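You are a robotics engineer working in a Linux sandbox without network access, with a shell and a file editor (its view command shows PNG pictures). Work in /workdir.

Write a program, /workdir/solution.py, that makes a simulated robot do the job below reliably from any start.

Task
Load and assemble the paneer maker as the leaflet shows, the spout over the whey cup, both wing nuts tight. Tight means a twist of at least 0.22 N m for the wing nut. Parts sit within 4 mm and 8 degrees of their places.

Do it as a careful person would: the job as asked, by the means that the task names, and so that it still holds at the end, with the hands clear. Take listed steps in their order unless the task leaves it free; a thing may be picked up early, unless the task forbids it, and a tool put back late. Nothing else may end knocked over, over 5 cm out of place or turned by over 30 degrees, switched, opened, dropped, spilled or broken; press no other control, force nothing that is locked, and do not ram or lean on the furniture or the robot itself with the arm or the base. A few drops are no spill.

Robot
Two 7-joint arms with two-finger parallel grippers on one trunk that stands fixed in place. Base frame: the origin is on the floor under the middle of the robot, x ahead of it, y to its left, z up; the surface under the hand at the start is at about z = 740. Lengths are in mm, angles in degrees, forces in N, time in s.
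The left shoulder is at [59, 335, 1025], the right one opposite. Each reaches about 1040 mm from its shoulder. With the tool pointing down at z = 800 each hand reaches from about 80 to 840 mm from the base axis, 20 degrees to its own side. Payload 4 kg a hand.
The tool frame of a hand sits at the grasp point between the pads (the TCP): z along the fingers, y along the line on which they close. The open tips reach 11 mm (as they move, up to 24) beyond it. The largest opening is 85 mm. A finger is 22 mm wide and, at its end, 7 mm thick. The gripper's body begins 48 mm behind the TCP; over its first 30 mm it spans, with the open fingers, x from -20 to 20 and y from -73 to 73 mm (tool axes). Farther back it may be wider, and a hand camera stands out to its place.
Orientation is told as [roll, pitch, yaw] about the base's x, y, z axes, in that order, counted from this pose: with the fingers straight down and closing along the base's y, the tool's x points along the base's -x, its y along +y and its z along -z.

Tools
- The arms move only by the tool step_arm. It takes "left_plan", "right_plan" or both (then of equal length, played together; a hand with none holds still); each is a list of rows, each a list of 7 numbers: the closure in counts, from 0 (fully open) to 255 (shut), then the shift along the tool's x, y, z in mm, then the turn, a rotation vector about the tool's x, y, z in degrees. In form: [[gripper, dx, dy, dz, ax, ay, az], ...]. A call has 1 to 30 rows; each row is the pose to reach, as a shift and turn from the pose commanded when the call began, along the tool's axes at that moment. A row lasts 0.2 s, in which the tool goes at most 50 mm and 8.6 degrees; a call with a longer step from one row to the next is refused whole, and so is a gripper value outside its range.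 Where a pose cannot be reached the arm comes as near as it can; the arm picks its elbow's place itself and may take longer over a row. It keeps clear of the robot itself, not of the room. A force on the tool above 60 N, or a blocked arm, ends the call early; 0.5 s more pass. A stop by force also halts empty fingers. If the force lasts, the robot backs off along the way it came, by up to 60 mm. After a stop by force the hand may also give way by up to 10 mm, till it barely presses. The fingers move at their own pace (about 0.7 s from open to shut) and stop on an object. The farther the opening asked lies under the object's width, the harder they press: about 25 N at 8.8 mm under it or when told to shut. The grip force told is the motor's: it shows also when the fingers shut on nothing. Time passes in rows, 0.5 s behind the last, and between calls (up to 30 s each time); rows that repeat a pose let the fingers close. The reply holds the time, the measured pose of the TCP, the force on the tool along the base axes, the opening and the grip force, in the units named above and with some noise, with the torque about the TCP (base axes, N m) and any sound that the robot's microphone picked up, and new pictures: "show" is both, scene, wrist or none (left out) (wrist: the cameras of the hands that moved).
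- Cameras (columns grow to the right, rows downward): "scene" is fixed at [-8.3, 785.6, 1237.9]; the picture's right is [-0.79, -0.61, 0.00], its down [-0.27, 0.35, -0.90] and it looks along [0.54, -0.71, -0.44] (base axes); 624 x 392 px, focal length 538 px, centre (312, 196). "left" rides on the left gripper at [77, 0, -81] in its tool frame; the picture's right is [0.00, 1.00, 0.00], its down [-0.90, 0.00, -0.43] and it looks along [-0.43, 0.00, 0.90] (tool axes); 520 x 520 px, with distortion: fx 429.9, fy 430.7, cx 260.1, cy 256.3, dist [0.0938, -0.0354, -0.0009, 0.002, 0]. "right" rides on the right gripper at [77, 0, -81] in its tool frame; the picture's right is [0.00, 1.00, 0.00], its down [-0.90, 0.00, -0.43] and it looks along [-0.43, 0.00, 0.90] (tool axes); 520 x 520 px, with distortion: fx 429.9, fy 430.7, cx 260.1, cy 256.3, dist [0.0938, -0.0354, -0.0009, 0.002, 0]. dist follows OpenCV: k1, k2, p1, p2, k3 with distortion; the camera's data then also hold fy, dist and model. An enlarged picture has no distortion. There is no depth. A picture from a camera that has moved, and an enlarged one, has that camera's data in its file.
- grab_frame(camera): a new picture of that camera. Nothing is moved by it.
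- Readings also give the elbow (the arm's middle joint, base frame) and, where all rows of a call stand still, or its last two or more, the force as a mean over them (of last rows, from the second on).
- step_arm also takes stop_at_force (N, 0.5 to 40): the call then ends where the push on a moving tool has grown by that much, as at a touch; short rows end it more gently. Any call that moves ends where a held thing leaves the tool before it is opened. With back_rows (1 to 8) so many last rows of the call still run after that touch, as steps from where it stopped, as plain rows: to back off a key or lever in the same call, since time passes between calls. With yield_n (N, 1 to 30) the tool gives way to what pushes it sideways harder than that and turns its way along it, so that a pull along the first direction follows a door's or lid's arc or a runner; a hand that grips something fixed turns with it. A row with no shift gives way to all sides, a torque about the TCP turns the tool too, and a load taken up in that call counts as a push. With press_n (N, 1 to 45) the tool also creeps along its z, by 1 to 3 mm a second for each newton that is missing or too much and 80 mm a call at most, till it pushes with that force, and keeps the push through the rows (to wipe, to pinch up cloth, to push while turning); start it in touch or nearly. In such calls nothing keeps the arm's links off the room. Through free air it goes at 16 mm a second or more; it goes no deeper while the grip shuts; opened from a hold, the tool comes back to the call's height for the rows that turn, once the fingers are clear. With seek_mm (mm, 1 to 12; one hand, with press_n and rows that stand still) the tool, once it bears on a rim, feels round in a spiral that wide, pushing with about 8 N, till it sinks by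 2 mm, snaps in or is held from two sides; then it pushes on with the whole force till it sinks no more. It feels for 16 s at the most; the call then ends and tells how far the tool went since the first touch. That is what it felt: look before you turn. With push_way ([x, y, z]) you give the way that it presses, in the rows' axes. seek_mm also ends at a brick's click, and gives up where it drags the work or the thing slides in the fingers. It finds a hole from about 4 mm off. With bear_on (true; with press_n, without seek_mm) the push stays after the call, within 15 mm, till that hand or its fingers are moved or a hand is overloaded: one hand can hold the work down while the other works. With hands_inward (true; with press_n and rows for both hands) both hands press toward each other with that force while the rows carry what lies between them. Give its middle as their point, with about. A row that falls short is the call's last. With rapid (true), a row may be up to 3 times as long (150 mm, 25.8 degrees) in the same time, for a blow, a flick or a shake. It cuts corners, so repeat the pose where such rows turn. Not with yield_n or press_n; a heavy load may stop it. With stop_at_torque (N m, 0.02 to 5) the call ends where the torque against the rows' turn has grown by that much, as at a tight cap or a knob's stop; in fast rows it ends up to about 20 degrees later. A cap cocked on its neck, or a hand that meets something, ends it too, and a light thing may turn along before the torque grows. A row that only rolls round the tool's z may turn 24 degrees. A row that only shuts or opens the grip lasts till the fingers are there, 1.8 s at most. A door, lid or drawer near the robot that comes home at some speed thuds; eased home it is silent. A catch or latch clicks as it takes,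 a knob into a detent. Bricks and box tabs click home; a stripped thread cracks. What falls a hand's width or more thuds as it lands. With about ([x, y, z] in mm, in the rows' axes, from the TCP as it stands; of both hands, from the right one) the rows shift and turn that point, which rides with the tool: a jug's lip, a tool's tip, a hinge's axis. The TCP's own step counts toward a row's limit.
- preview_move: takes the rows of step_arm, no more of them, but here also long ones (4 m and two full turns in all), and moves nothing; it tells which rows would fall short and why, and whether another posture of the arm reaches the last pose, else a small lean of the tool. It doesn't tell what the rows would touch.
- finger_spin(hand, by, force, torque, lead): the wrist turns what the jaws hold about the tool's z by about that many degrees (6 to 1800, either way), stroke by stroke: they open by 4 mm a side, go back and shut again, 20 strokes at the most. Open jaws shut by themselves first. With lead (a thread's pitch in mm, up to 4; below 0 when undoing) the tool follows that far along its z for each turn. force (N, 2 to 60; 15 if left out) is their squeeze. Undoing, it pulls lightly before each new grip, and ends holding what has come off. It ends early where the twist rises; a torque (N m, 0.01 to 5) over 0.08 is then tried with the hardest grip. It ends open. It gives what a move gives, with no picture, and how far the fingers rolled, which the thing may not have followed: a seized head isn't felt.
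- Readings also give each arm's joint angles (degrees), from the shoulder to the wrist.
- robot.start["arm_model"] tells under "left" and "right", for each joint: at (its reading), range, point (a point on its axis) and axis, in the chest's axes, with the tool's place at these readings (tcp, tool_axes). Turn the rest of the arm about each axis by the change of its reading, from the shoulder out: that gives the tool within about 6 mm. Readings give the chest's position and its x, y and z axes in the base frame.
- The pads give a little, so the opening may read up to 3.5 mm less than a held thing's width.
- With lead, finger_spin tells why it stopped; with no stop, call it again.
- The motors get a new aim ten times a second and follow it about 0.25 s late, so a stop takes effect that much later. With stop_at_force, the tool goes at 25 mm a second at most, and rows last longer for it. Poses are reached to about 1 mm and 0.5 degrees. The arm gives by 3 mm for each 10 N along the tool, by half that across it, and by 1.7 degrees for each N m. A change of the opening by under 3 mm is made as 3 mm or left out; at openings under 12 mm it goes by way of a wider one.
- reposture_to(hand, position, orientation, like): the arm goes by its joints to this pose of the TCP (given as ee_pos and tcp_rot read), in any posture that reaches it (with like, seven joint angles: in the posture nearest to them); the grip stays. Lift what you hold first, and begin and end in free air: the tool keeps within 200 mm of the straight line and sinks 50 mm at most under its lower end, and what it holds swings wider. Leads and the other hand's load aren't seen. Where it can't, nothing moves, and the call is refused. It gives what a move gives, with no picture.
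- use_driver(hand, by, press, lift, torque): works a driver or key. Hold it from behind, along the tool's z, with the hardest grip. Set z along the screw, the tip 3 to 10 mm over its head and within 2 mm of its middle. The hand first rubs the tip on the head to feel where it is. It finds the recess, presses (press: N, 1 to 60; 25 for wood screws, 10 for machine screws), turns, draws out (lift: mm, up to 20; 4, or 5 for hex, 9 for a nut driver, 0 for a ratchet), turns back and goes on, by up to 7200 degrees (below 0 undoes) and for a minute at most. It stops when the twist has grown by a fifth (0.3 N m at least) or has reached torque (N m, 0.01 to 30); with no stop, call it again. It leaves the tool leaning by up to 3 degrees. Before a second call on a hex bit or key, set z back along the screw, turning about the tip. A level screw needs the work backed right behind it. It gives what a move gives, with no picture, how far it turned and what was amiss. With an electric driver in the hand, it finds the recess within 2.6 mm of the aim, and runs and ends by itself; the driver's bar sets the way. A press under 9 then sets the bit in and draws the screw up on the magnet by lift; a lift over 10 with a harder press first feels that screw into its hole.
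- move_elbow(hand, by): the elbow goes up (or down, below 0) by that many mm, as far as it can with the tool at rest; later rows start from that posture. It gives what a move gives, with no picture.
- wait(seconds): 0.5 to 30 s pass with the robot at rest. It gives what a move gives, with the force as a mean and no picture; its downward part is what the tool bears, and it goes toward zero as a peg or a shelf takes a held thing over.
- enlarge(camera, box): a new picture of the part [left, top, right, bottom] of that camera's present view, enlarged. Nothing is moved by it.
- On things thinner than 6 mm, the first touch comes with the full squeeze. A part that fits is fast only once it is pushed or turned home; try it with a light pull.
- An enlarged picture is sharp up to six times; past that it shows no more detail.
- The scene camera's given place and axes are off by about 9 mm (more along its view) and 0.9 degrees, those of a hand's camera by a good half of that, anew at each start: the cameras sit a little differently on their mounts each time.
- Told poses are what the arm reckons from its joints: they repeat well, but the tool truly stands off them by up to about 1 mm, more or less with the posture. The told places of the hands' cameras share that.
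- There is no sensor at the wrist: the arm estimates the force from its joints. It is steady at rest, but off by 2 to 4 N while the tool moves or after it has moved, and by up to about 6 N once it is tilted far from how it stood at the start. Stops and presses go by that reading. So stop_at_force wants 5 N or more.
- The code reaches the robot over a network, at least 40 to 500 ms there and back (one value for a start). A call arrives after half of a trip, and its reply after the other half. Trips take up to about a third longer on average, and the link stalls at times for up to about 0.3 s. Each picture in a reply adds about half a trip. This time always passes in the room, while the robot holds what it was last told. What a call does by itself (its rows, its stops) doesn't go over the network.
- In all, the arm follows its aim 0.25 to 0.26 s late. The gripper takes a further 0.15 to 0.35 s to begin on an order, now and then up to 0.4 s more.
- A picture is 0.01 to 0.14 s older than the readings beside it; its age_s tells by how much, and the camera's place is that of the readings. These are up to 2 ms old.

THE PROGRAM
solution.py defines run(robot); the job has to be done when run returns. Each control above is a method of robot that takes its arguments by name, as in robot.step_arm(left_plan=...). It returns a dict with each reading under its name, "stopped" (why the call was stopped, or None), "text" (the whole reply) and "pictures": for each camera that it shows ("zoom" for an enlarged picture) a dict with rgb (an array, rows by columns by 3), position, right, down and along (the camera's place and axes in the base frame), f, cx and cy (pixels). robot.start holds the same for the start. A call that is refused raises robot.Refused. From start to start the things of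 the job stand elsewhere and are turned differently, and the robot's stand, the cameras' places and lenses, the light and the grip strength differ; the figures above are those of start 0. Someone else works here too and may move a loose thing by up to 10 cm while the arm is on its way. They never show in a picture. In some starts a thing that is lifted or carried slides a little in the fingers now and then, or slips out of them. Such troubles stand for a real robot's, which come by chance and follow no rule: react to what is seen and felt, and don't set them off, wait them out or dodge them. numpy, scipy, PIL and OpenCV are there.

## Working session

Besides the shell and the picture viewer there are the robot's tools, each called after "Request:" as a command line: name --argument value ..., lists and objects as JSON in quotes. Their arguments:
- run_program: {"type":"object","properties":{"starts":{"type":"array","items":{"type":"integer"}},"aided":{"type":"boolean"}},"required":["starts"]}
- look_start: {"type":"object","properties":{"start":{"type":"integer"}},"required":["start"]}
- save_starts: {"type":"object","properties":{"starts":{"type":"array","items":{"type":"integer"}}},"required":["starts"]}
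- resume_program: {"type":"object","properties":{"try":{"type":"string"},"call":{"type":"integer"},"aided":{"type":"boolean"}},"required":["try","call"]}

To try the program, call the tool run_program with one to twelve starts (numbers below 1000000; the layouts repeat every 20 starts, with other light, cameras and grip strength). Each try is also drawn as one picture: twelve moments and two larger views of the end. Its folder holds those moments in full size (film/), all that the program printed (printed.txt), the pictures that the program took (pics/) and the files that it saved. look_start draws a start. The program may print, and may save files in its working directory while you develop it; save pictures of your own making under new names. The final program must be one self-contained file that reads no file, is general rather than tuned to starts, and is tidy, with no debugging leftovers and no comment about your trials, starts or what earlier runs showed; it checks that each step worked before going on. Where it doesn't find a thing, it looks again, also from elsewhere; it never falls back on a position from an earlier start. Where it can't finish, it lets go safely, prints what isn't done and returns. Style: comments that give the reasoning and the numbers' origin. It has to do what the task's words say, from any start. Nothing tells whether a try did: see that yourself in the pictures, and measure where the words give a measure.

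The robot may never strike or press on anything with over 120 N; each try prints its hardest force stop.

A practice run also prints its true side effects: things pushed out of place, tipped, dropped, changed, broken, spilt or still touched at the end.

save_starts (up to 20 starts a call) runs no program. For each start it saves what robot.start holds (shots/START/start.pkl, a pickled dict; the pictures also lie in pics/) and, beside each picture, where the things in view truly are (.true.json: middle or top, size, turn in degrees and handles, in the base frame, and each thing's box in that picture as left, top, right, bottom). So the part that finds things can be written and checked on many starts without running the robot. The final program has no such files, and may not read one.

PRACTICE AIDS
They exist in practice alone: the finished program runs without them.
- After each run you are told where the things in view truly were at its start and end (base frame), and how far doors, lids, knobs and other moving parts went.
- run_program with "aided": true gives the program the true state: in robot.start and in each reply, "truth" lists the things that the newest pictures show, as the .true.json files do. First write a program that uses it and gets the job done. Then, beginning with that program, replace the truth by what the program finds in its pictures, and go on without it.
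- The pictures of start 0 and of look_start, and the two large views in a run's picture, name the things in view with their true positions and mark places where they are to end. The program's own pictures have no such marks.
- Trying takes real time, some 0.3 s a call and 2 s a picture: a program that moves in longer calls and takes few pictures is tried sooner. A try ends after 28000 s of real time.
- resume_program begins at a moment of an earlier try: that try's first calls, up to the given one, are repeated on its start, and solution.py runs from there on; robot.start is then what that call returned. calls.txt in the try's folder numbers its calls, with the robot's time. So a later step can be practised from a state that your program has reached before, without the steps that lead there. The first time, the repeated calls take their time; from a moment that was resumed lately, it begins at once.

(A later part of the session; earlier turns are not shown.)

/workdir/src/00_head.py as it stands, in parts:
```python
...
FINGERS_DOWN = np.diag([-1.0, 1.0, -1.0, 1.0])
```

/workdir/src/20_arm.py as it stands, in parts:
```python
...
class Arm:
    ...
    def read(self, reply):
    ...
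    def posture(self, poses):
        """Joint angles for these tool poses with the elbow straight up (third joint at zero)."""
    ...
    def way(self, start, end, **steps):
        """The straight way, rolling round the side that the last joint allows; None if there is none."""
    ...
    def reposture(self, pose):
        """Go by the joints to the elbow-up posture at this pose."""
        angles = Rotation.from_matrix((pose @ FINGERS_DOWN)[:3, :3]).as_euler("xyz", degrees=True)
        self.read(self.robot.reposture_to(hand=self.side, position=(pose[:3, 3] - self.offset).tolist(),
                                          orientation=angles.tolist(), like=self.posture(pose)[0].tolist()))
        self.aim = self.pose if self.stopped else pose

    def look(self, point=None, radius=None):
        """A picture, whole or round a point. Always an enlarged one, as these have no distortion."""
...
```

```bash
cd /workdir && ls -la . src dev && cat build.sh && cat src/00_head.py src/05_shapes.py
```

```text
.:
total 80
drwxr-xr-x 10 agent agent  4096 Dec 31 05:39 .
drwxr-xr-x 22 root  root   4096 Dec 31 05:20 ..
drwxr-xr-x  2 agent agent  4096 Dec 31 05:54 __pycache__
-rwxr-xr-x  1 agent agent   118 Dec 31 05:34 build.sh
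drwxr-xr-x  2 agent agent  4096 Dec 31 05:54 dev
drwxr-xr-x  2 agent agent  4096 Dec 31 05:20 pics
drwxr-xr-x 27 agent agent  4096 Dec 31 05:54 runs
drwxr-xr-x 22 agent agent  4096 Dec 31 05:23 shots
-rw-r--r--  1 agent agent 32535 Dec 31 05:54 solution.py
drwxr-xr-x  2 agent agent  4096 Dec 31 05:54 src
drwxr-xr-x  3 agent agent  4096 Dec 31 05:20 start0
drwxr-xr-x  2 agent agent  4096 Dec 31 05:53 tmp

dev:
total 36
drwxr-xr-x  2 agent agent 4096 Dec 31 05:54 .
drwxr-xr-x 10 agent agent 4096 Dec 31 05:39 ..
-rw-r--r--  1 agent agent 3373 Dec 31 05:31 cal0.py
-rw-r--r--  1 agent agent 3735 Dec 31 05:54 lib.py
-rw-r--r--  1 agent agent 2447 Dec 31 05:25 mini.py
-rw-r--r--  1 agent agent 1770 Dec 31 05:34 rec.py
-rw-r--r--  1 agent agent 1196 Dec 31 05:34 t1.py
-rw-r--r--  1 agent agent 1318 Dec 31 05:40 t2.py
-rw-r--r--  1 agent agent 2002 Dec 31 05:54 t3.py

src:
total 48
drwxr-xr-x  2 agent agent 4096 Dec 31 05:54 .
drwxr-xr-x 10 agent agent 4096 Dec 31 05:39 ..
-rw-r--r--  1 agent agent 1938 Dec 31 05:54 00_head.py
-rw-r--r--  1 agent agent 8258 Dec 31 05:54 05_shapes.py
-rw-r--r--  1 agent agent 6670 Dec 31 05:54 10_view.py
-rw-r--r--  1 agent agent 6338 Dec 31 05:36 20_arm.py
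-rw-r--r--  1 agent agent 5559 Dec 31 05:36 30_calib.py
#!/bin/bash
# build.sh [dev files...]
cd /workdir; cat src/*.py "$@" > solution.py; python3 -m py_compile solution.py
"""Load and assemble the paneer maker."""
import functools
import itertools

import cv2
import numpy as np
from scipy.optimize import least_squares
from scipy.spatial.transform import Rotation

# ---------------------------------------------------------------- poses
# Poses are 4 x 4 matrices; lengths are in mm and angles in degrees.

EX, EY, EZ = np.eye(3)


class Setback(Exception):
    """A step did not work out; the caller looks again and has another go."""


def unit(v):
    v = np.asarray(v, float)
    return v / np.maximum(np.linalg.norm(v, axis=-1, keepdims=True), 1e-9)


def length(v):
    return float(np.linalg.norm(v))


def angle_between(a, b):
    return float(np.degrees(np.arccos(np.clip(unit(a) @ unit(b), -1, 1))))


def shift(*xyz):
    pose = np.eye(4)
    pose[:3, 3] = np.ravel(xyz)
    return pose


def turn(vector):
    """The pose that turns by a rotation vector."""
    pose = np.eye(4)
    pose[:3, :3] = cv2.Rodrigues(np.radians(np.asarray(vector, float)))[0]
    return pose


def turn_vector(pose):
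    return Rotation.from_matrix(pose[..., :3, :3]).as_rotvec(degrees=True)


def inverse(pose):
    return np.linalg.inv(pose)


def carry(pose, points):
    """Points of a pose's own frame, told in the outer frame."""
    return np.asarray(points, float) @ pose[:3, :3].T + pose[:3, 3]


def swing(a, b):
    """The shortest rotation vector that takes direction a to direction b."""
    return unit(np.cross(a, b)) * angle_between(a, b)


def turned_about(point, vector):
    return shift(point) @ turn(vector) @ shift(-np.asarray(point, float))


def heading(v):
    return float(np.degrees(np.arctan2(v[1], v[0])))


def level(degrees):
    """The level unit vectors with these headings."""
    a = np.radians(degrees)
    return np.stack([np.cos(a), np.sin(a), np.zeros_like(a)], -1)


def tilt_of(pose):
    return angle_between(pose[:3, 2], EZ)


FINGERS_DOWN = np.diag([-1.0, 1.0, -1.0, 1.0])


# ---------------------------------------------------------------- solids
# A solid tells its edges as seen from an eye, which lines of sight it blocks, how far points
# are from it, and points on its skin.

GRAZE = 0.35      # a line of sight may cut this deep into a solid and still count as free


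class Tube:
    """A cylinder along z, hollow if it has a bore, with bevelled rims."""

    def __init__(self, radius, low, high, bore=0.0, bevel=0.0, bore_bevel=0.0, at=(0, 0)):
        self.radius, self.low, self.high, self.bore = radius, low, high, bore
        self.at = np.array([*at, 0.0])
        self.slack = GRAZE + max(bevel, bore_bevel) / 2
        self.side = (low + bevel, high - bevel)
        rims = []     # radius, height, and the slopes (0: outward, 90: upward) of the faces that meet there
        for z, up in ((high, 1), (low, -1)):
            rims += ([(radius - bevel, z, 90 * up, 45 * up), (radius, z - up * bevel, 45 * up, 0)]
                     if bevel else [(radius, z, 90 * up, 0)])
            if bore:
                rims += ([(bore + bore_bevel, z, 90 * up, 135 * up), (bore, z - up * bore_bevel, 135 * up, 180)]
                         if bore_bevel else [(bore, z, 90 * up, 180)])
        self.rims = np.array(rims, float)

    def edges(self, eye, step):
        eye = eye - self.at
        out = level(np.linspace(0, 360, max(10, int(6.3 * self.radius / step)), endpoint=False))
        r, z, *slopes = self.rims.T[:, :, None, None]
        points = r * out + z * EZ
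        facing = np.any([((np.cos(s) * out + np.sin(s) * EZ) * (eye - points)).sum(-1) > 0
                         for s in np.radians(slopes)], 0)
        points, ways = points[facing], np.broadcast_to(np.cross(EZ, out), points.shape)[facing]
        if length(eye[:2]) > 1.5 * self.radius:       # the two outlines of the side
            aside = np.degrees(np.arccos(self.radius / length(eye[:2])))
            heights = np.arange(self.side[0] + step / 2, self.side[1], step * length(eye) / length(eye[:2]))
            sides = (self.radius * level(heading(eye) + np.array([[aside], [-aside]]))
                     + heights[:, None] * EZ).reshape(-1, 3)
            points, ways = np.vstack([points, sides]), np.vstack([ways, np.tile(EZ, (len(sides), 1))])
        return points + self.at, ways

    def blocks(self, points, eye):
        start, ray = points - self.at, eye - points + 1e-9
        ends = (np.array([[self.low + self.slack], [self.high - self.slack]]) - start[:, 2]) / ray[:, 2]
        a, b = (ray[:, :2] ** 2).sum(1), (start[:, :2] * ray[:, :2]).sum(1)
        c = (start[:, :2] ** 2).sum(1)
        half = np.sqrt(np.maximum(b * b - a * (c - (self.radius - self.slack) ** 2), 0))
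        enter = np.maximum(np.maximum(ends.min(0), (-b - half) / a), 0)
        leave = np.minimum(np.minimum(ends.max(0), (-b + half) / a), 1)
        widest = np.maximum(*[a * t * t + 2 * b * t + c for t in (enter, leave)])
        return (enter < leave) & (widest > (self.bore + self.slack) ** 2 * bool(self.bore))

    def distance(self, points):
        r = np.hypot(points[..., 0] - self.at[0], points[..., 1] - self.at[1])
        out = np.maximum(r - self.radius, self.bore - r) if self.bore else r - self.radius
        up = np.maximum(self.low - points[..., 2], points[..., 2] - self.high)
        return np.where((out > 0) & (up > 0), np.hypot(out, up), np.maximum(out, up))

    def skin(self, step):
        rings = [(self.radius, z) for z in spaced(self.low, self.high, step)]
        rings += [(r, z) for r in spaced(self.bore, self.radius, 2 * step)[:-1] for z in (self.low, self.high)]
        return np.vstack([r * level(np.linspace(0, 360, max(8, int(6.3 * r / step)), endpoint=False)) + z * EZ
                          for r, z in rings]) + self.at


def spaced(a, b, step):
    """Evenly spaced values or points from a to b, at most a step apart."""
    return np.linspace(a, b, int(np.ceil(length(np.subtract(b, a)) / step)) + 1)


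class Prism:
    """A convex outline (anticlockwise) drawn out along z, then put at a pose."""

    def __init__(self, outline, low, high, pose=np.eye(4)):
        count = len(outline)
        below, above = (carry(pose, np.column_stack([outline, np.full(count, z)])) for z in (low, high))
        self.corners = np.vstack([below, above])
        up = pose[:3, 2]
        self.normals = np.vstack([unit(np.cross(np.roll(below, -1, 0) - below, up)), -up, up])
        self.limits = (self.normals * np.vstack([below, below[0], above[0]])).sum(1)
        self.lines = []      # the two ends of each edge, and the two faces that meet there
        for i in range(count):
            j = (i + 1) % count
            self.lines += [(below[i], below[j], i, count), (above[i], above[j], i, count + 1),
                           (below[j], above[j], i, j)]
        self.samples = {}

    def edges(self, eye, step):
        if step not in self.samples:
            rows = []
            for a, b, *faces in self.lines:
                marks = spaced(a, b, step)
                rows += [(*point, *unit(b - a), *faces) for point in (marks[1:] + marks[:-1]) / 2]
            self.samples[step] = np.array(rows)
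        rows = self.samples[step]
        rows = rows[(self.normals @ eye > self.limits)[rows[:, 6:].astype(int)].any(1)]
        return rows[:, :3], rows[:, 3:6]

    def blocks(self, points, eye):
        rate = (eye - points) @ self.normals.T + 1e-9
        crossing = (self.limits - GRAZE - points @ self.normals.T) / rate
        return np.where(rate < 0, crossing, 0).max(1) < np.where(rate > 0, crossing, 1).min(1)

    def distance(self, points):
        return (points @ self.normals.T - self.limits).max(-1)

    def skin(self, step):
        return np.vstack([spaced(a, b, step) for a, b, *_ in self.lines])


def box(x, y, z, pose=np.eye(4)):
    (x0, x1), (y0, y1) = sorted(x), sorted(y)
    return Prism([(x0, y0), (x1, y0), (x1, y1), (x0, y1)], *sorted(z), pose)


class Shape:
    """A rigid thing made of solids."""

    def __init__(self, *solids):
        self.solids = solids

    def skin(self):
        return np.vstack([solid.skin(4.0) for solid in self.solids])

    def middle(self):
        return (self.skin.min(0) + self.skin.max(0)) / 2

    def radius(self):
        return np.linalg.norm(self.skin - self.middle, axis=1).max()

    def edges(self, eye):
        """Points on the edges that the eye sees, and the edges' directions."""
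        points, ways = map(np.vstack, zip(*[solid.edges(eye, self.radius ** 0.75 / 7) for solid in self.solids]))
        free = ~self.blocks(points, eye)
        return points[free], ways[free]

    def blocks(self, points, eye):
        return np.any([solid.blocks(points, eye) for solid in self.solids], 0)

    def distance(self, points):
        return np.min([solid.distance(points) for solid in self.solids], 0)


# ---------------------------------------------------------------- the hand's shape (tool frame)

def tip_reach(opening):
    """How far the tips stand beyond the TCP: the fingers swing on 57 mm links."""
    return np.sqrt(57.15 ** 2 - (opening / 2 - 5.5) ** 2) - 32.85


@functools.cache
def fingers(opening):
    half, tip = opening / 2, tip_reach(opening)
    return Shape(*[box((-wide, wide), (side * (half + near), side * (half + far)), (tip - back, tip - front))
                   for side in (-1, 1)
                   for wide, near, far, front, back in ((11, 0, 7.5, 0, 38), (8, 7, 15, 7, 40), (19.5, 2, 31, 37, 62))])


@functools.cache
def hand(opening):
    return Shape(*fingers(opening).solids,
                 box((-20, 20), (-74, 74), (-100, -46)),                          # knuckles and palm
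                 Tube(40, -140, -80), Tube(48, -360, -135),                       # body, wrist
                 box((-16, 16), (-16, 16), (-28, 3), MOUNT),                      # camera
                 box((30, 75), (-10, 10), (-125, -90)),                           # its bracket
                 box((30, 88), (-47, 47), (-170, -135)),                          # the wrist's own camera
                 box((-59, -30), (-19, 19), (-120, -70)))                         # the box at the back
```

```bash
cd /workdir && cat src/10_view.py src/20_arm.py
```

```text
# ---------------------------------------------------------------- pictures

# The told place of a hand's camera in the tool frame (axes: right, down, along).
MOUNT = shift(77, 0, -81) @ turn(-25.5 * EY) @ turn(90 * EZ)
FOCAL, FRAME = 430.0, 520


class View:
    """An undistorted picture of a hand's camera with the poses of camera and tool."""

    def __init__(self, picture, opening, error):
        self.told = np.eye(4)
        self.told[:3] = np.column_stack([picture[k] for k in ("right", "down", "along", "position")])
        self.tool = self.told @ inverse(MOUNT)
        self.opening = opening
        self.told_focal = float(picture["f"])
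        self.centre = np.array([picture["cx"], picture["cy"]]) - 0.5     # told from the pixels' corner
        self.rgb = np.ascontiguousarray(picture["rgb"], np.uint8)
        self.slopes = {}
        self.correct(error)

    def correct(self, error):
        """Apply the camera's own error: shift (mm), turn (degrees), focal length (per cent)."""
        self.pose = self.told @ shift(error[:3]) @ turn(error[3:6])
        self.eye = self.pose[:3, 3]
        self.focal = self.told_focal * (1 + error[6] / 100)

    def project(self, points):
        local = (np.asarray(points, float) - self.eye) @ self.pose[:3, :3]
        return local[..., :2] / np.maximum(local[..., 2:], 1.0) * self.focal + self.centre

    def rays(self, pixels):
        flat = (np.asarray(pixels, float) - self.centre) / self.focal
        return unit(np.concatenate([flat, np.ones_like(flat[..., :1])], -1) @ self.pose[:3, :3].T)

    def at_height(self, pixels, z):
        rays = self.rays(pixels)
        return self.eye + rays * (z - self.eye[2]) / np.minimum(rays[..., 2:], -1e-3)

    def scale_at(self, point):
        """Pixels to the millimetre at this point."""
        return self.focal / max((point - self.eye) @ self.pose[:3, 2], 1.0)

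    def edge_field(self, blur=1.1):
        """The colour gradient's products xx, xy, yy; a step of one per cent in brightness gives 1."""
        if blur not in self.slopes:
            self.slopes[blur] = gradient_products(self.rgb, blur)
        return self.slopes[blur]

    def shows(self, points, others=()):
        """Which points are in the picture, hidden neither by the fingers nor by other (shape, pose) pairs."""
        pixels = self.project(points)
        shown = ((pixels > 2) & (pixels < FRAME - 3)).all(-1)
        for shape, pose in [(fingers(round(self.opening + 1.2)), self.tool), *others]:
            back = inverse(pose)
            shown &= ~shape.blocks(carry(back, points), carry(back, self.eye))
        return shown


def gradient_products(rgb, blur):
    smooth = cv2.GaussianBlur(np.log(rgb.astype(np.float32) + 30), (0, 0), blur)
    gx, gy = (cv2.Sobel(smooth, -1, *order, scale=33 * blur) for order in ((1, 0), (0, 1)))
    return np.dstack([(gx * gx).mean(2), (gx * gy).mean(2), (gy * gy).mean(2)])


def sample(image, pixels):
    pixels = np.asarray(pixels, np.float32)
    return cv2.remap(image, pixels[..., 0], pixels[..., 1], cv2.INTER_LINEAR)


# ---------------------------------------------------------------- fitting shapes to pictures

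def edge_matches(shape, pose, view, reach, others):
    """For each visible edge point: how it moves across itself with the pose (mm per mm or degree,
    about the shape's middle), and the offsets (mm) and strengths (0 to 1) of the edges near it."""
    points, ways = shape.edges(carry(inverse(pose), view.eye))
    points, ways = carry(pose, points), ways @ pose[:3, :3].T
    across = np.cross(ways, unit(points - view.eye))
    keep = view.shows(points, others) & (np.linalg.norm(across, axis=1) > 0.3)
    if not keep.any():
        return np.zeros((0, 6)), np.zeros((0, 4)), np.zeros((0, 4))
    points, across = points[keep], unit(across[keep])
    pixels = view.project(points)
    along = unit(view.project(points + 0.1 * ways[keep]) - pixels)
    normal = along[:, ::-1] * [-1, 1]
    scale = 10 * ((view.project(points + 0.1 * across) - pixels) * normal).sum(1)
    span = int(reach * np.abs(scale).mean()) + 4
    steps = np.arange(-span, span + 1)
    xx, xy, yy = np.moveaxis(sample(view.edge_field(), pixels[:, None] + steps[:, None] * normal[:, None]), -1, 0)
    nx, ny = normal.T[:, :, None]
    square = xx * nx * nx + 2 * xy * nx * ny + yy * ny * ny
    slope = np.sqrt(np.maximum(square - 4 * (xx + yy - square), 0))     # only edges that run the same way
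    before, here, after = slope[:, :-2], slope[:, 1:-1], slope[:, 2:]
    peaks = here * (here >= before) * (here > after)
    places = steps[1:-1] + (after - before) / (2 * np.maximum(2 * here - before - after, 1e-6)) * (peaks > 0)
    best = np.argsort(-peaks, 1)[:, :4]
    peaks, places = np.take_along_axis(peaks, best, 1), np.take_along_axis(places, best, 1)
    motion = np.hstack([across, np.radians(np.cross(points - carry(pose, shape.middle), across))])
    return motion, places / scale[:, None], peaks ** 2 / (peaks ** 2 + 7.0 ** 2)     # grain gives about 2


def fit(shape, pose, views, reach=3.0, spread=(10, 10, 10, 20, 20, 20), axes=np.eye(3), others=()):
    """Move a shape till its edges lie on those of the pictures; the search narrows from reach (mm).

    spread says how far the pose may be off, along and about the axes. Returns the pose and its
    score: the share of the visible edges that the pictures bear out."""
    finest = max(0.12, 0.7 / max(view.scale_at(carry(pose, shape.middle)) for view in views))
    frame = np.kron(np.eye(2), axes)
    stiffness = frame @ np.diag(1 / np.square(spread, dtype=float)) @ frame.T
    gone, score = np.zeros(6), 0.0
    for width in np.r_[np.geomspace(max(reach / 2, finest), finest, 6), finest]:
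        motion, places, strength = map(np.concatenate, zip(*[edge_matches(shape, pose, view, 2.2 * width, others)
                                                             for view in views]))
        if len(motion) < 12:
            return pose, 0.0
        change, rows = np.zeros(6), np.arange(len(motion))
        for _ in range(4):
            weights = strength * np.exp(-0.5 * ((places - (motion @ change)[:, None]) / width) ** 2)
            nearest = weights.argmax(1)
            # Neighbouring points err alike, so all of them count as thirty.
            weighted = motion.T * weights[rows, nearest] * 30 / (len(motion) * width ** 2)
            change = np.linalg.solve(weighted @ motion + stiffness, weighted @ places[rows, nearest] - stiffness @ gone)
        gone += change
        pose = shift(change[:3]) @ turned_about(carry(pose, shape.middle), change[3:]) @ pose
        score = weights.max(1).mean()
    return pose, float(score)


# ---------------------------------------------------------------- the arms

UPPER_ARM, FOREARM, WRIST_TO_TCP = 420.8, 314.3, 309.5    # from the told arm model
SHOULDER = np.array([60.0, 330.0, 1025.0])                # the left one
# Joint ranges to plan in: inside the told ones, and off the stretched elbow and wrist.
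JOINT_LOW = np.array([-150, -60, -1, 20, -125, 14, -158])
JOINT_HIGH = np.array([150, 110, 1, 140, 125, 110, 158])
FULL_OPENING = 85.2


def between(start, end, extra_roll=0.0, step=45.0, step_angle=8.0):
    """Poses on the straight way; the tool's z swings the short way while it rolls evenly."""
    lean = swing(start[:3, 2], end[:3, 2])
    rest = inverse(turn(lean) @ start) @ end
    roll = heading(rest[:2, 0]) + extra_roll
    way = end[:3, 3] - start[:3, 3]
    count = int(np.ceil(max(length(way) / step, np.hypot(length(lean), roll) / step_angle, 1)))
    poses = []
    for part in np.arange(1, count + 1) / count:
        pose = turn(lean * part) @ start @ turn(roll * part * EZ)
        pose[:3, 3] = start[:3, 3] + way * part
        poses.append(pose)
    return poses


class Arm:
    """One arm with its gripper and camera."""

    def __init__(self, robot, side):
        self.robot, self.side = robot, side
        self.sign = 1 if side == "left" else -1
        self.shoulder = SHOULDER * [1, self.sign, 1]
        self.camera_error = np.zeros(7)
        self.offset = np.zeros(3)      # from the told TCP to the one that the camera's place implies
        self.closure = 0.0
        self.read(robot.start)
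        self.aim = self.pose

    def read(self, reply):
        self.reply = reply
        self.stopped = reply.get("stopped")
        if self.side + "_ee_pos" in reply:
            pose = shift(reply[self.side + "_ee_pos"] + self.offset)
            pose[:3, :3] = Rotation.from_euler("xyz", reply[self.side + "_tcp_rot"], degrees=True).as_matrix()
            self.pose = pose @ FINGERS_DOWN
            self.opening = reply[self.side + "_gripper_width"]
            self.squeeze = reply[self.side + "_gripper_force"]
            self.force = np.array(reply[self.side + "_wrist_force"], float)
            self.torque = np.array(reply[self.side + "_ft_torque"], float)
            self.joints = np.array(reply[self.side + "_joint angles"], float)
        return reply

    def posture(self, poses):
        """Joint angles for these tool poses with the elbow straight up (third joint at zero)."""
        mirror = np.diag([1.0, self.sign, 1.0, 1.0])
        poses = mirror @ np.asarray(poses).reshape(-1, 4, 4) @ mirror
        wrist = poses[:, :3, 3] - WRIST_TO_TCP * poses[:, :3, 2] - SHOULDER
        around = np.arctan2(wrist[:, 1], wrist[:, 0])
        bend = ((wrist ** 2).sum(1) - UPPER_ARM ** 2 - FOREARM ** 2) / (2 * UPPER_ARM * FOREARM)
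        elbow = np.arccos(np.clip(bend, -1, 1))
        lift = (np.arctan2(np.hypot(wrist[:, 0], wrist[:, 1]), wrist[:, 2])
                - np.arctan2(FOREARM * np.sin(elbow), UPPER_ARM + FOREARM * np.cos(elbow)))
        forearm = Rotation.from_euler("ZY", np.column_stack([around, lift + elbow])).as_matrix()
        hand = forearm.transpose(0, 2, 1) @ poses[:, :3, :3] * [-1, -1, 1]
        return np.degrees(np.column_stack([
            -around, lift, np.zeros(len(poses)), elbow, np.arctan2(hand[:, 1, 2], hand[:, 0, 2]),
            np.arccos(np.clip(hand[:, 2, 2], -1, 1)), np.arctan2(hand[:, 2, 1], -hand[:, 2, 0])]))

    def reaches(self, poses):
        joints = self.posture(poses)
        return ((joints > JOINT_LOW) & (joints < JOINT_HIGH)).all(1)

    def way(self, start, end, **steps):
        """The straight way, rolling round the side that the last joint allows; None if there is none."""
        for extra_roll in (0, -360, 360):
            poses = between(start, end, extra_roll, **steps)
            joints = self.posture([start] + poses)
            inside = (joints[1:] > JOINT_LOW - 6) & (joints[1:] < JOINT_HIGH + 4)
            if inside.all() and np.abs(np.diff(joints, axis=0)).max() < 60:
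                return poses
        return None

    def play(self, poses, **options):
        """Go through the poses. Returns False if the robot stopped on the way."""
        for first in range(0, len(poses), 21):     # 21 rows stay under a half turn
            part = poses[first:first + 21]
            steps = inverse(self.aim) @ np.array(part)
            rows = np.column_stack([np.full(len(part), self.closure), steps[:, :3, 3], turn_vector(steps)])
            self.read(self.robot.step_arm(**{self.side + "_plan": rows.round(3).tolist()}, **options))
            self.aim = self.pose if self.stopped else part[-1]
            if self.stopped:
                return False
        return True

    def move(self, pose, step=45.0, step_angle=8.0, **options):
        return self.play(between(self.aim, pose, 0, step, step_angle), **options)

    def set_opening(self, width, wait=True):
        self.closure = float(np.clip(round(255 * (1 - width / FULL_OPENING)), 0, 255))
        if wait:
            self.play([self.aim])

    def reposture(self, pose):
        """Go by the joints to the elbow-up posture at this pose."""
        angles = Rotation.from_matrix((pose @ FINGERS_DOWN)[:3, :3]).as_euler("xyz", degrees=True)
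        self.read(self.robot.reposture_to(hand=self.side, position=(pose[:3, 3] - self.offset).tolist(),
                                          orientation=angles.tolist(), like=self.posture(pose)[0].tolist()))
        self.aim = self.pose if self.stopped else pose

    def look(self, point=None, radius=None):
        """A picture, whole or round a point. Always an enlarged one, as these have no distortion."""
        box = [0, 0, FRAME, FRAME]
        if point is not None:
            error = self.camera_error
            local = carry(inverse(self.pose @ MOUNT @ shift(error[:3]) @ turn(error[3:6])), point)
            depth = max(local[2], 1.0)
            half = np.clip(FOCAL * radius / depth, FRAME / 12, FRAME / 2)     # sharp up to six times
            middle = np.clip(FRAME / 2 + FOCAL * local[:2] / depth, half, FRAME - half)
            box = [int(round(v)) for v in (*(middle - half), *(middle + half))]
        picture = self.robot.enlarge(camera=self.side, box=box)["pictures"]["zoom"]
        return View(picture, self.opening, self.camera_error)
```

```bash
cd /workdir && cat src/30_calib.py dev/rec.py dev/lib.py dev/t3.py
```

```text
# ---------------------------------------------------------------- calibration

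CLEAR_HEIGHT = 1060.0     # TCP height that clears posts (212 over the table) and leaflet (275)


def aimed_at(target, direction, distance, roll):
    """The tool pose whose camera looks at the target along a direction."""
    camera = turn(swing(-EZ, direction)) @ turn(roll * EZ) @ FINGERS_DOWN @ turn(90 * EZ)
    camera[:3, 3] = target - distance * unit(direction)
    return camera @ inverse(MOUNT)


def match_features(views, least):
    """Image directions (points, views, 2) of the features that at least so many views share; NaN: unseen."""
    sift, matcher = cv2.SIFT_create(1200, enable_precise_upscale=True), cv2.BFMatcher()
    pixels, marks = [], []
    for view in views:
        keys, described = sift.detectAndCompute(cv2.cvtColor(view.rgb, cv2.COLOR_RGB2GRAY), None)
        pixels.append(np.array([key.pt for key in keys]))
        marks.append(described)
    tracks = {}
    for i, j in itertools.combinations(range(len(views)), 2):
        if min(len(pixels[i]), len(pixels[j])) < 2:
            continue
        for best, second in matcher.knnMatch(marks[i], marks[j], k=2):
            if best.distance > 0.7 * second.distance:
                continue
            a, b = (i, best.queryIdx), (j, best.trainIdx)
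            across = unit(np.cross(views[i].rays(pixels[i][a[1]]), views[j].rays(pixels[j][b[1]])))
            if abs(across @ (views[i].eye - views[j].eye)) < 25:     # true rays pass close by each other
                joined = tracks.get(a, frozenset([a])) | tracks.get(b, frozenset([b]))
                tracks.update(dict.fromkeys(joined, joined))
    tracks = [t for t in set(tracks.values()) if len(t) == len(dict(t)) >= least]
    seen = np.full((len(tracks), len(views), 2), np.nan)
    for row, track in zip(seen, tracks):
        for i, k in track:
            row[i] = (pixels[i][k] - views[i].centre) / views[i].told_focal
    return seen


def adjust_camera(views, least=3, focal=1e-3):
    """Bundle adjustment. Returns the error of the camera's told place, and the features' places."""
    seen = match_features(views, least)
    told = np.array([view.told for view in views])
    # The mount is off by some 5 mm and 0.5 degrees; single poses by a twentieth of that.
    spread = np.r_[[5.0] * 3, [0.5] * 3, focal, ([0.2] * 3 + [0.03] * 3) * len(views)]

    def misses(x):
        shown = ~np.isnan(seen[..., 0])
        cameras = told @ np.array([shift(e[:3]) @ turn(e[3:]) for e in x[:6] + x[7:].reshape(-1, 6)])
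        axes, eyes = cameras[:, :3, :3], cameras[:, :3, 3]
        flat = np.nan_to_num(seen) / (1 + x[6] / 100)
        rays = unit(np.einsum("vij,nvj->nvi", axes, np.dstack([flat, np.ones(shown.shape)])))
        across = (np.eye(3) - rays[..., None] * rays[..., None, :]) * shown[..., None, None]
        points = np.linalg.solve(across.sum(1) + 1e-9 * np.eye(3), np.einsum("nvij,vj->ni", across, eyes)[..., None])[..., 0]
        local = np.einsum("vji,nvj->nvi", axes, points[:, None] - eyes)
        return FOCAL * (local[..., :2] / local[..., 2:] - flat) * shown[..., None], points

    x = np.zeros(len(spread))
    for limit in (30, 3, 1, 0.6):      # pixels; good features miss by 0.2
        if len(seen) >= 20:
            seen = seen[np.abs(misses(x)[0]).max((1, 2)) < limit]
        if len(seen) < 20:
            raise Setback("too few features to calibrate the camera")
        shown = ~np.isnan(seen)
        x = least_squares(lambda x: np.r_[misses(x)[0][shown] / 0.3, x / spread], x,
                          x_scale=spread, loss="soft_l1", f_scale=3, max_nfev=12).x
    return x[:7], misses(x)[1]


def calibration_poses(arm, target, count):
    """Reachable poses high over the work that look at the target in the most different ways."""
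    outward = heading(target - arm.shoulder * [1, 0.5, 1])
    poses = np.array([aimed_at(target, level(outward + side) - np.tan(np.radians(down)) * EZ, distance, roll)
                      for side, down, distance, roll in itertools.product(
                          (-36, -18, 0, 18, 36), (30, 45, 60), (380, 460), range(0, 360, 20))])
    joints = arm.posture(poses)
    poses = poses[arm.reaches(poses) & (poses[:, 2, 3] > CLEAR_HEIGHT) & (np.abs(joints[:, 4]) < 100)
                  & (arm.sign * poses[:, 1, 3] > -150)]
    if len(poses) < count:
        raise Setback("the leaflet is out of sight")
    apart = np.linalg.norm(poses[:, None, :3, :3] - poses[None, :, :3, :3], axis=(2, 3))
    apart += np.linalg.norm(poses[:, None, :3, 3] - poses[None, :, :3, 3], axis=2) / 200
    chosen = [int(apart.sum(1).argmax())]
    while len(chosen) < count:
        chosen.append(int(apart[chosen].min(0).argmax()))
    return sorted(poses[chosen], key=lambda pose: arm.posture(pose)[0, 6])


def calibrate(arm):
    """Find how the camera sits on the hand, from the leaflet's print. Returns points of the leaflet."""
    # Two looks across the table show roughly where the leaflet stands.
    views = []
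    for y in (190, 90):
        arm.reposture(shift(520, arm.sign * y, 1120) @ turn(-arm.sign * y / 10 * EZ) @ turn(-25 * EY) @ FINGERS_DOWN @ turn(-arm.sign * 30 * EZ))
        views.append(arm.look())
    target = np.median(adjust_camera(views, 2)[1], 0)
    for pose in calibration_poses(arm, target, 6)[::-1]:
        arm.reposture(pose)
        views.append(arm.look())
    arm.camera_error, points = adjust_camera(views)
    return points


def parking(arm):
    return shift(310, arm.sign * 400, 1100) @ turn(180 * EZ) @ FINGERS_DOWN


# ======== DEV ONLY
import pickle,time
class Rec:
    """wraps the robot: logs calls, keeps truth"""
    def __init__(s,robot,quiet=False):
        s._r=robot;s.start=robot.start;s.Refused=robot.Refused;s.truth=robot.start.get('truth');s.n=0;s.f=open('calls_full.txt','w');s.pics=[];s.w={k:robot.start.get(k+'_gripper_width',85) for k in('left','right')};s.tag='';s.t=0
    def __getattr__(s,name):
        fn=getattr(s._r,name)
        def call(**kw):
            s.n+=1
            brief={k:(v if not k.endswith('_plan') else (len(v),v[-1])) for k,v in kw.items()}
            try: r=fn(**kw)
            except s.Refused as e:
                print(s.n,'REFUSED',name,brief,e);print('##',s.n,name,brief,'REFUSED',e,file=s.f,flush=True);raise
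            if r.get('truth'): s.truth=r['truth']
            s.t=r.get('t',s.t)
            for k in s.w: s.w[k]=r.get(k+'_gripper_width',s.w[k])
            side='left' if 'left' in str(kw.get('hand',''))+str(kw.get('camera',''))+' '.join(kw) else 'right'
            other='right' if side=='left' else 'left'
            print('##',s.n,name,brief,'=>',' | '.join(l.replace(side+'_','') for l in r['text'].split('\n') if not l.startswith((other,'chest',side+'_elbow',side+' joints allow'))),file=s.f,flush=True)
            for c,P in (r.get('pictures') or {}).items():
                d={k:v for k,v in P.items() if k!='rgb'}
                with open('views.pkl','ab') as f: pickle.dump(dict(n=s.n,cam=kw.get('camera',c),zoom=c=='zoom',w=s.w.get(kw.get('camera',c),85),tag=s.tag,truth=r.get('truth'),pic={k:v for k,v in d.items() if k!='jpg'}),f)
            return r
        return call
    def things(s,name): return [t for t in s.truth if t['name']==name]
np.set_printoptions(suppress=True,precision=2,linewidth=170)
import glob,pickle,os,re,sys,json,time
exec(''.join(open(f).read() for f in sorted(glob.glob('/workdir/src/*.py'))))
np.set_printoptions(suppress=True,precision=2,linewidth=170)
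def records(run):
    out=[]
    with open(run+'/views.pkl','rb') as f:
        while True:
            try: out.append(pickle.load(f))
            except EOFError: break
    files=[f for f in sorted(glob.glob(run+'/pics/*.png'),key=lambda f:int(os.path.basename(f).split('_')[0])) if not os.path.basename(f).startswith('000')]
    if len(files)!=len(out): print('count',len(files),len(out))
    for r,f in zip(out,files): r['file']=f
    return out
def view_of(r,err=None):
    v=View(dict(r['pic'],rgb=cv2.imread(r['file'])[:,:,::-1]),r['w'],np.zeros(7) if err is None else err);v.rec=r;return v
def run_of(i): return glob.glob(f'/workdir/runs/00[678]_start{i}')[0]
def cal_of(run):
    f=run+'/cal.pkl'
    f='/workdir/tmp/cal_'+os.path.basename(run)+'.pkl'
    if not os.path.exists(f):
        R=records(run);out={}
        for side in('left','right'):
            V=[view_of(r) for r in R if r['tag']=='cal' and r['cam']==side]
            out[side]=adjust_camera(V);out[side+'f']=adjust_camera(V,focal=1)[0]
        pickle.dump(out,open(f,'wb'))
    return pickle.load(open(f,'rb'))
def views_of(i,tag,side=None):
    run=run_of(i);c=cal_of(run)
    return [view_of(r,c[r['cam']][0]) for r in records(run) if r['tag']==tag and side in(None,r['cam'])]
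def truth_of(i): return json.load(open(f'/workdir/shots/{i%20}/pics/000_scene.true.json'))['things']
def plane_pic(v,T,xr,yr,k,step=10):
    xs=np.arange(xr[0],xr[1],1/k);ys=np.arange(yr[1],yr[0],-1/k)
    P=np.dstack([*np.meshgrid(xs,ys),np.zeros((len(ys),len(xs)))]);uv=v.project(carry(T,P)).astype('f4')
    im=cv2.remap(v.rgb[:,:,::-1],uv[...,0],uv[...,1],cv2.INTER_CUBIC)
    for x in range(int(np.ceil(xr[0]/step))*step,xr[1],step):
        for y in range(int(np.ceil(yr[0]/step))*step,yr[1],step):
            cv2.circle(im,(int((x-xr[0])*k),int((yr[1]-y)*k)),1,(255,255,0),-1)
        if x%(2*step)==0:cv2.putText(im,str(x),(int((x-xr[0])*k)-8,10),0,.35,(0,255,255))
    for y in range(int(np.ceil(yr[0]/step))*step,yr[1],step): cv2.putText(im,str(y),(0,int((yr[1]-y)*k)+3),0,.35,(0,255,255))
    return im
def hcat(ims):
    H=max(i.shape[0] for i in ims);return np.hstack([cv2.copyMakeBorder(i,0,H-i.shape[0],0,4,0) for i in ims])
def vcat(ims):
    W=max(i.shape[1] for i in ims);return np.vstack([cv2.copyMakeBorder(i,0,4,0,W-i.shape[1],0) for i in ims])
def grid(ims,c): return vcat([hcat(ims[i:i+c]) for i in range(0,len(ims),c)])
def draw(v,items,size=None,text='',crop=None):
    k=1 if size is None else size/520
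    im=cv2.resize(v.rgb[:,:,::-1],None,fx=k,fy=k,interpolation=cv2.INTER_CUBIC if k>1 else cv2.INTER_AREA)
    for shape,pose in items:
        P,_=shape.edges(carry(inverse(pose),v.eye));P=carry(pose,P)
        for u in (v.project(P)+.5)*k-.5:
            if (abs(u)<3000).all(): cv2.circle(im,tuple((u*16).astype(int)),12,(255,0,255),-1,cv2.LINE_AA,4)
    cv2.putText(im,text,(3,14),0,.45,(0,255,255),1);return im
def tune(make,params,names,sets,step=.2,n=3):
    "coordinate search of dims. sets: [(pose,views)]"
    params=dict(params)
    def sc(p):
        sh=make(**p);r=[fit(sh,T,V,.6) for T,V in sets];return np.mean([x[1] for x in r]),[(x[0],s[1]) for x,s in zip(r,sets)]
    best,sets=sc(params)
    for st in (step*2,step,step/2)[:n]:
        for nm in names:
            b=params[nm]
            for d in (-3,-2,-1,1,2,3):
                if b+d*st<0<=b: continue
                s,ss=sc(dict(params,**{nm:b+d*st}))
                if s>best+1e-4: best=s;params[nm]=round(b+d*st,2);new=ss
            _,sets=sc(params)
    return params,round(best,3),sets
def run(robot):
    import sys
    sys.stdout=open('out.txt','w',buffering=1)
    robot=Rec(robot)
    L,R=Arm(robot,'left'),Arm(robot,'right')
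    for A in (L,R):
        P=A.aim.copy();P[2,3]=1120;A.move(P);A.reposture(parking(A))
    B=shift(468,32,740)@turn(169*EZ)
    def shots(A,X,dirs,items,dist=330):
        for az,down in dirs:
            c=[aimed_at(np.array(X,float),unit(level(az)*np.cos(np.radians(down))-np.sin(np.radians(down))*EZ),dist,r) for r in range(0,360,15)]
            c=[p for p in c if A.reaches(p)[0] and p[2,3]>(990 if abs(X[1])<100 else 880)]
            if not c: print('none',X,az,down);continue
            p=min(c,key=lambda p:p[2,2]+abs(A.posture(p)[0,6])/1000)
            A.move(shift(0,0,max(0,1060-A.aim[2,3]))@A.aim);A.reposture(shift(0,0,max(0,1060-p[2,3]))@p);A.move(p)
            for tag,x,rad in items: robot.tag=tag;A.look(np.array(x,float),rad)
    for A in (L,R):
        robot.tag='cal';calibrate(A)
        if A is L:
            shots(A,[480,330,760],[(0,85),(30,50),(90,55)],[('dish',[606,411,759],72),('disc',[378,370,754],34),('cake',[474,343,758],34),('hoop',[561,238,781],50),('follower',[451,232,768],38),('mat',[480,330,750],220)],380)
        else:
            shots(A,[450,-260,760],[(0,85),(20,50),(-90,60),(90,55)],[('cup',[344,-166,762],30),('spring',[399,-175,765],22),('seat',[464,-231,754],18),('washer',[510,-348,752],18),('nut',[366,-258,758],26),('bar',[580,-236,757],110),('board',[450,-260,750],200)],330)
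            p1,p2=carry(B,[[80,26,0],[-80,26,0]])
            shots(A,[468,10,870],[(60,35),(100,40),(80,60),(20,50)],[('base',[468,20,830],170),('ped',[468,32,780],85),('tip1',p1+197*EZ,25),('tip2',p2+197*EZ,25),('sh1',p1+140*EZ,25)],380)
            robot.tag='fingers'
            A.reposture(aimed_at(np.array([450,-260,750.]),-EZ,260,180))
            for w in (85,70,55,40,25,10): A.set_opening(w);A.look()
            A.set_opening(85)
        A.move(shift(0,0,max(0,1060-A.aim[2,3]))@A.aim);A.reposture(parking(A))
```

```bash
cd /workdir && cat runs/009_start0/out.txt; tail -n 8 runs/009_start0/calls_full.txt | cut -c1-700; ls runs/009_start0
```

```text
64 REFUSED reposture_to {'hand': 'right', 'position': [502.5516965807468, 130.85445175117798, 1064.0537996783871], 'orientation': [-47.73490191057457, 53.51145346387052, 87.64541498401516], 'like': [70.91350551538024, 59.88333212268007, 0.0, 38.95739404700767, 62.91521798276391, 103.86818920440705, -134.98221137663032]} it found no way there; nothing moved
## 57 enlarge {'camera': 'right', 'box': [0, 0, 520, 520]} => 1.03 times; it has an f, cx and cy of its own
## 58 reposture_to {'hand': 'right', 'position': [659.2104325786306, -146.62632217636187, 1139.287772867449], 'orientation': [32.665769021983905, 22.128311238199768, -26.498187459628408], 'like': [-0.9273909598329964, 46.515075977545344, 0.0, 31.351069845824554, -39.702002300489234, 102.463054636433, 139.075127671416]} => t: 148.2 | ee_pos: [658.9, -146.5, 1139.4] | tcp_rot: [32.8, 22.1, -26.5] | wrist_force: [1.2, 2.7, 1.8] | ft_torque: [-0.59, 0.17, 0.28] | gripper_width: 85.2 | gripper_force: 0.1 | joint angles: [-2.1, 46.5, -3.8, 31.7, -36.9, 101.7, 138.5]
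## 59 enlarge {'camera': 'right', 'box': [0, 0, 520, 520]} => 1.03 times; it has an f, cx and cy of its own
## 60 reposture_to {'hand': 'right', 'position': [545.4829361213991, 0.4252282231028097, 1126.8787786857586], 'orientation': [28.824622613448067, 44.43726536981155, -123.01469855396931], 'like': [44.50719507338614, 9.516339924918789, 0.0, 102.83479180096465, 47.382555101093985, 27.36085129996472, -34.5513747518314]} => t: 158.8 | ee_pos: [545.7, 0.5, 1127.4] | tcp_rot: [28.9, 44.2, -123.0] | wrist_force: [-1.5, 1.9, 2.5] | ft_torque: [-0.39, 0.1, -0.18] | gripper_width: 85.2 | gripper_force: 0.0 | joint angles: [44.9, 9.6, 0.7, 102.4, 46.3, 27.6, -33.2]
## 61 enlarge {'camera': 'right', 'box': [0, 0, 520, 520]} => 1.03 times; it has an f, cx and cy of its own
## 62 reposture_to {'hand': 'right', 'position': [575.8443838451012, -151.89921650798914, 1099.1176809971319], 'orientation': [-32.755941374303745, -6.314140956105243, 94.16918462467021], 'like': [21.37959745208312, 10.032245369359867, 0.0, 95.00477110936639, 6.14747059650005, 42.06107950574984, -112.41810881442258]} => t: 164.6 | ee_pos: [575.3, -152.3, 1099.1] | tcp_rot: [-32.9, -6.3, 94.2] | wrist_force: [-0.7, 3.1, 2.6] | ft_torque: [-0.59, 0.28, -0.18] | gripper_width: 85.2 | gripper_force: 0.0 | joint angles: [23.1, 9.9, 2.2, 95.2, 5.3, 41.9, -111.4]
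## 63 enlarge {'camera': 'right', 'box': [0, 0, 520, 520]} => 1.03 times; it has an f, cx and cy of its own
## 64 reposture_to {'hand': 'right', 'position': [502.5516965807468, 130.85445175117798, 1064.0537996783871], 'orientation': [-47.73490191057457, 53.51145346387052, 87.64541498401516], 'like': [70.91350551538024, 59.88333212268007, 0.0, 38.95739404700767, 62.91521798276391, 103.86818920440705, -134.98221137663032]} REFUSED it found no way there; nothing moved
calls.txt
calls_full.txt
film
film.png
out.txt
pics
printed.txt
solution.py
views.pkl
```

View /workdir/start0/pics/000_scene.png

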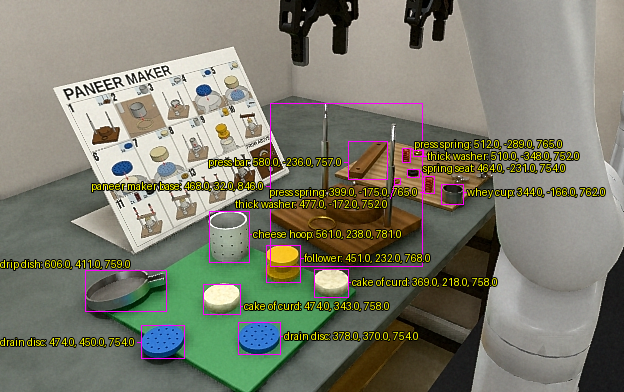

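```bash
cd /workdir && python3 - <<'E'
import re
s=open('src/20_arm.py').read()
old=s[s.index("    def reposture"):s.index("    def look")]
new='''    def reposture(self, pose):
        """Go by the joints to the elbow-up posture at this pose. Returns False if the robot finds no way."""
        angles = Rotation.from_matrix((pose @ FINGERS_DOWN)[:3, :3]).as_euler("xyz", degrees=True)
        try:
            self.read(self.robot.reposture_to(hand=self.side, position=(pose[:3, 3] - self.offset).tolist(),
                                              orientation=angles.tolist(), like=self.posture(pose)[0].tolist()))
        except self.robot.Refused:
            return False
        self.aim = self.pose if self.stopped else pose
        return not self.stopped

'''
open('src/20_arm.py','w').write(s.replace(old,new))
s=open('src/30_calib.py').read()
s=s.replace("""        arm.reposture(pose)
        views.append(arm.look())
""","""        if arm.reposture(pose):
            views.append(arm.look())
""").replace("""                  & (arm.sign * poses[:, 1, 3] > -150)]""","""                  & (arm.sign * poses[:, 1, 3] > -150) & (joints[:, 0] < 55)]""")
open('src/30_calib.py','w').write(s)
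s=open('dev/t3.py').read()
s=s.replace("    for A in (L,R):\n        robot.tag='cal'","    for A in (R,):\n        robot.tag='cal'")
open('dev/t3.py','w').write(s)
E
./build.sh dev/rec.py dev/t3.py
```

```text
(no output)
```

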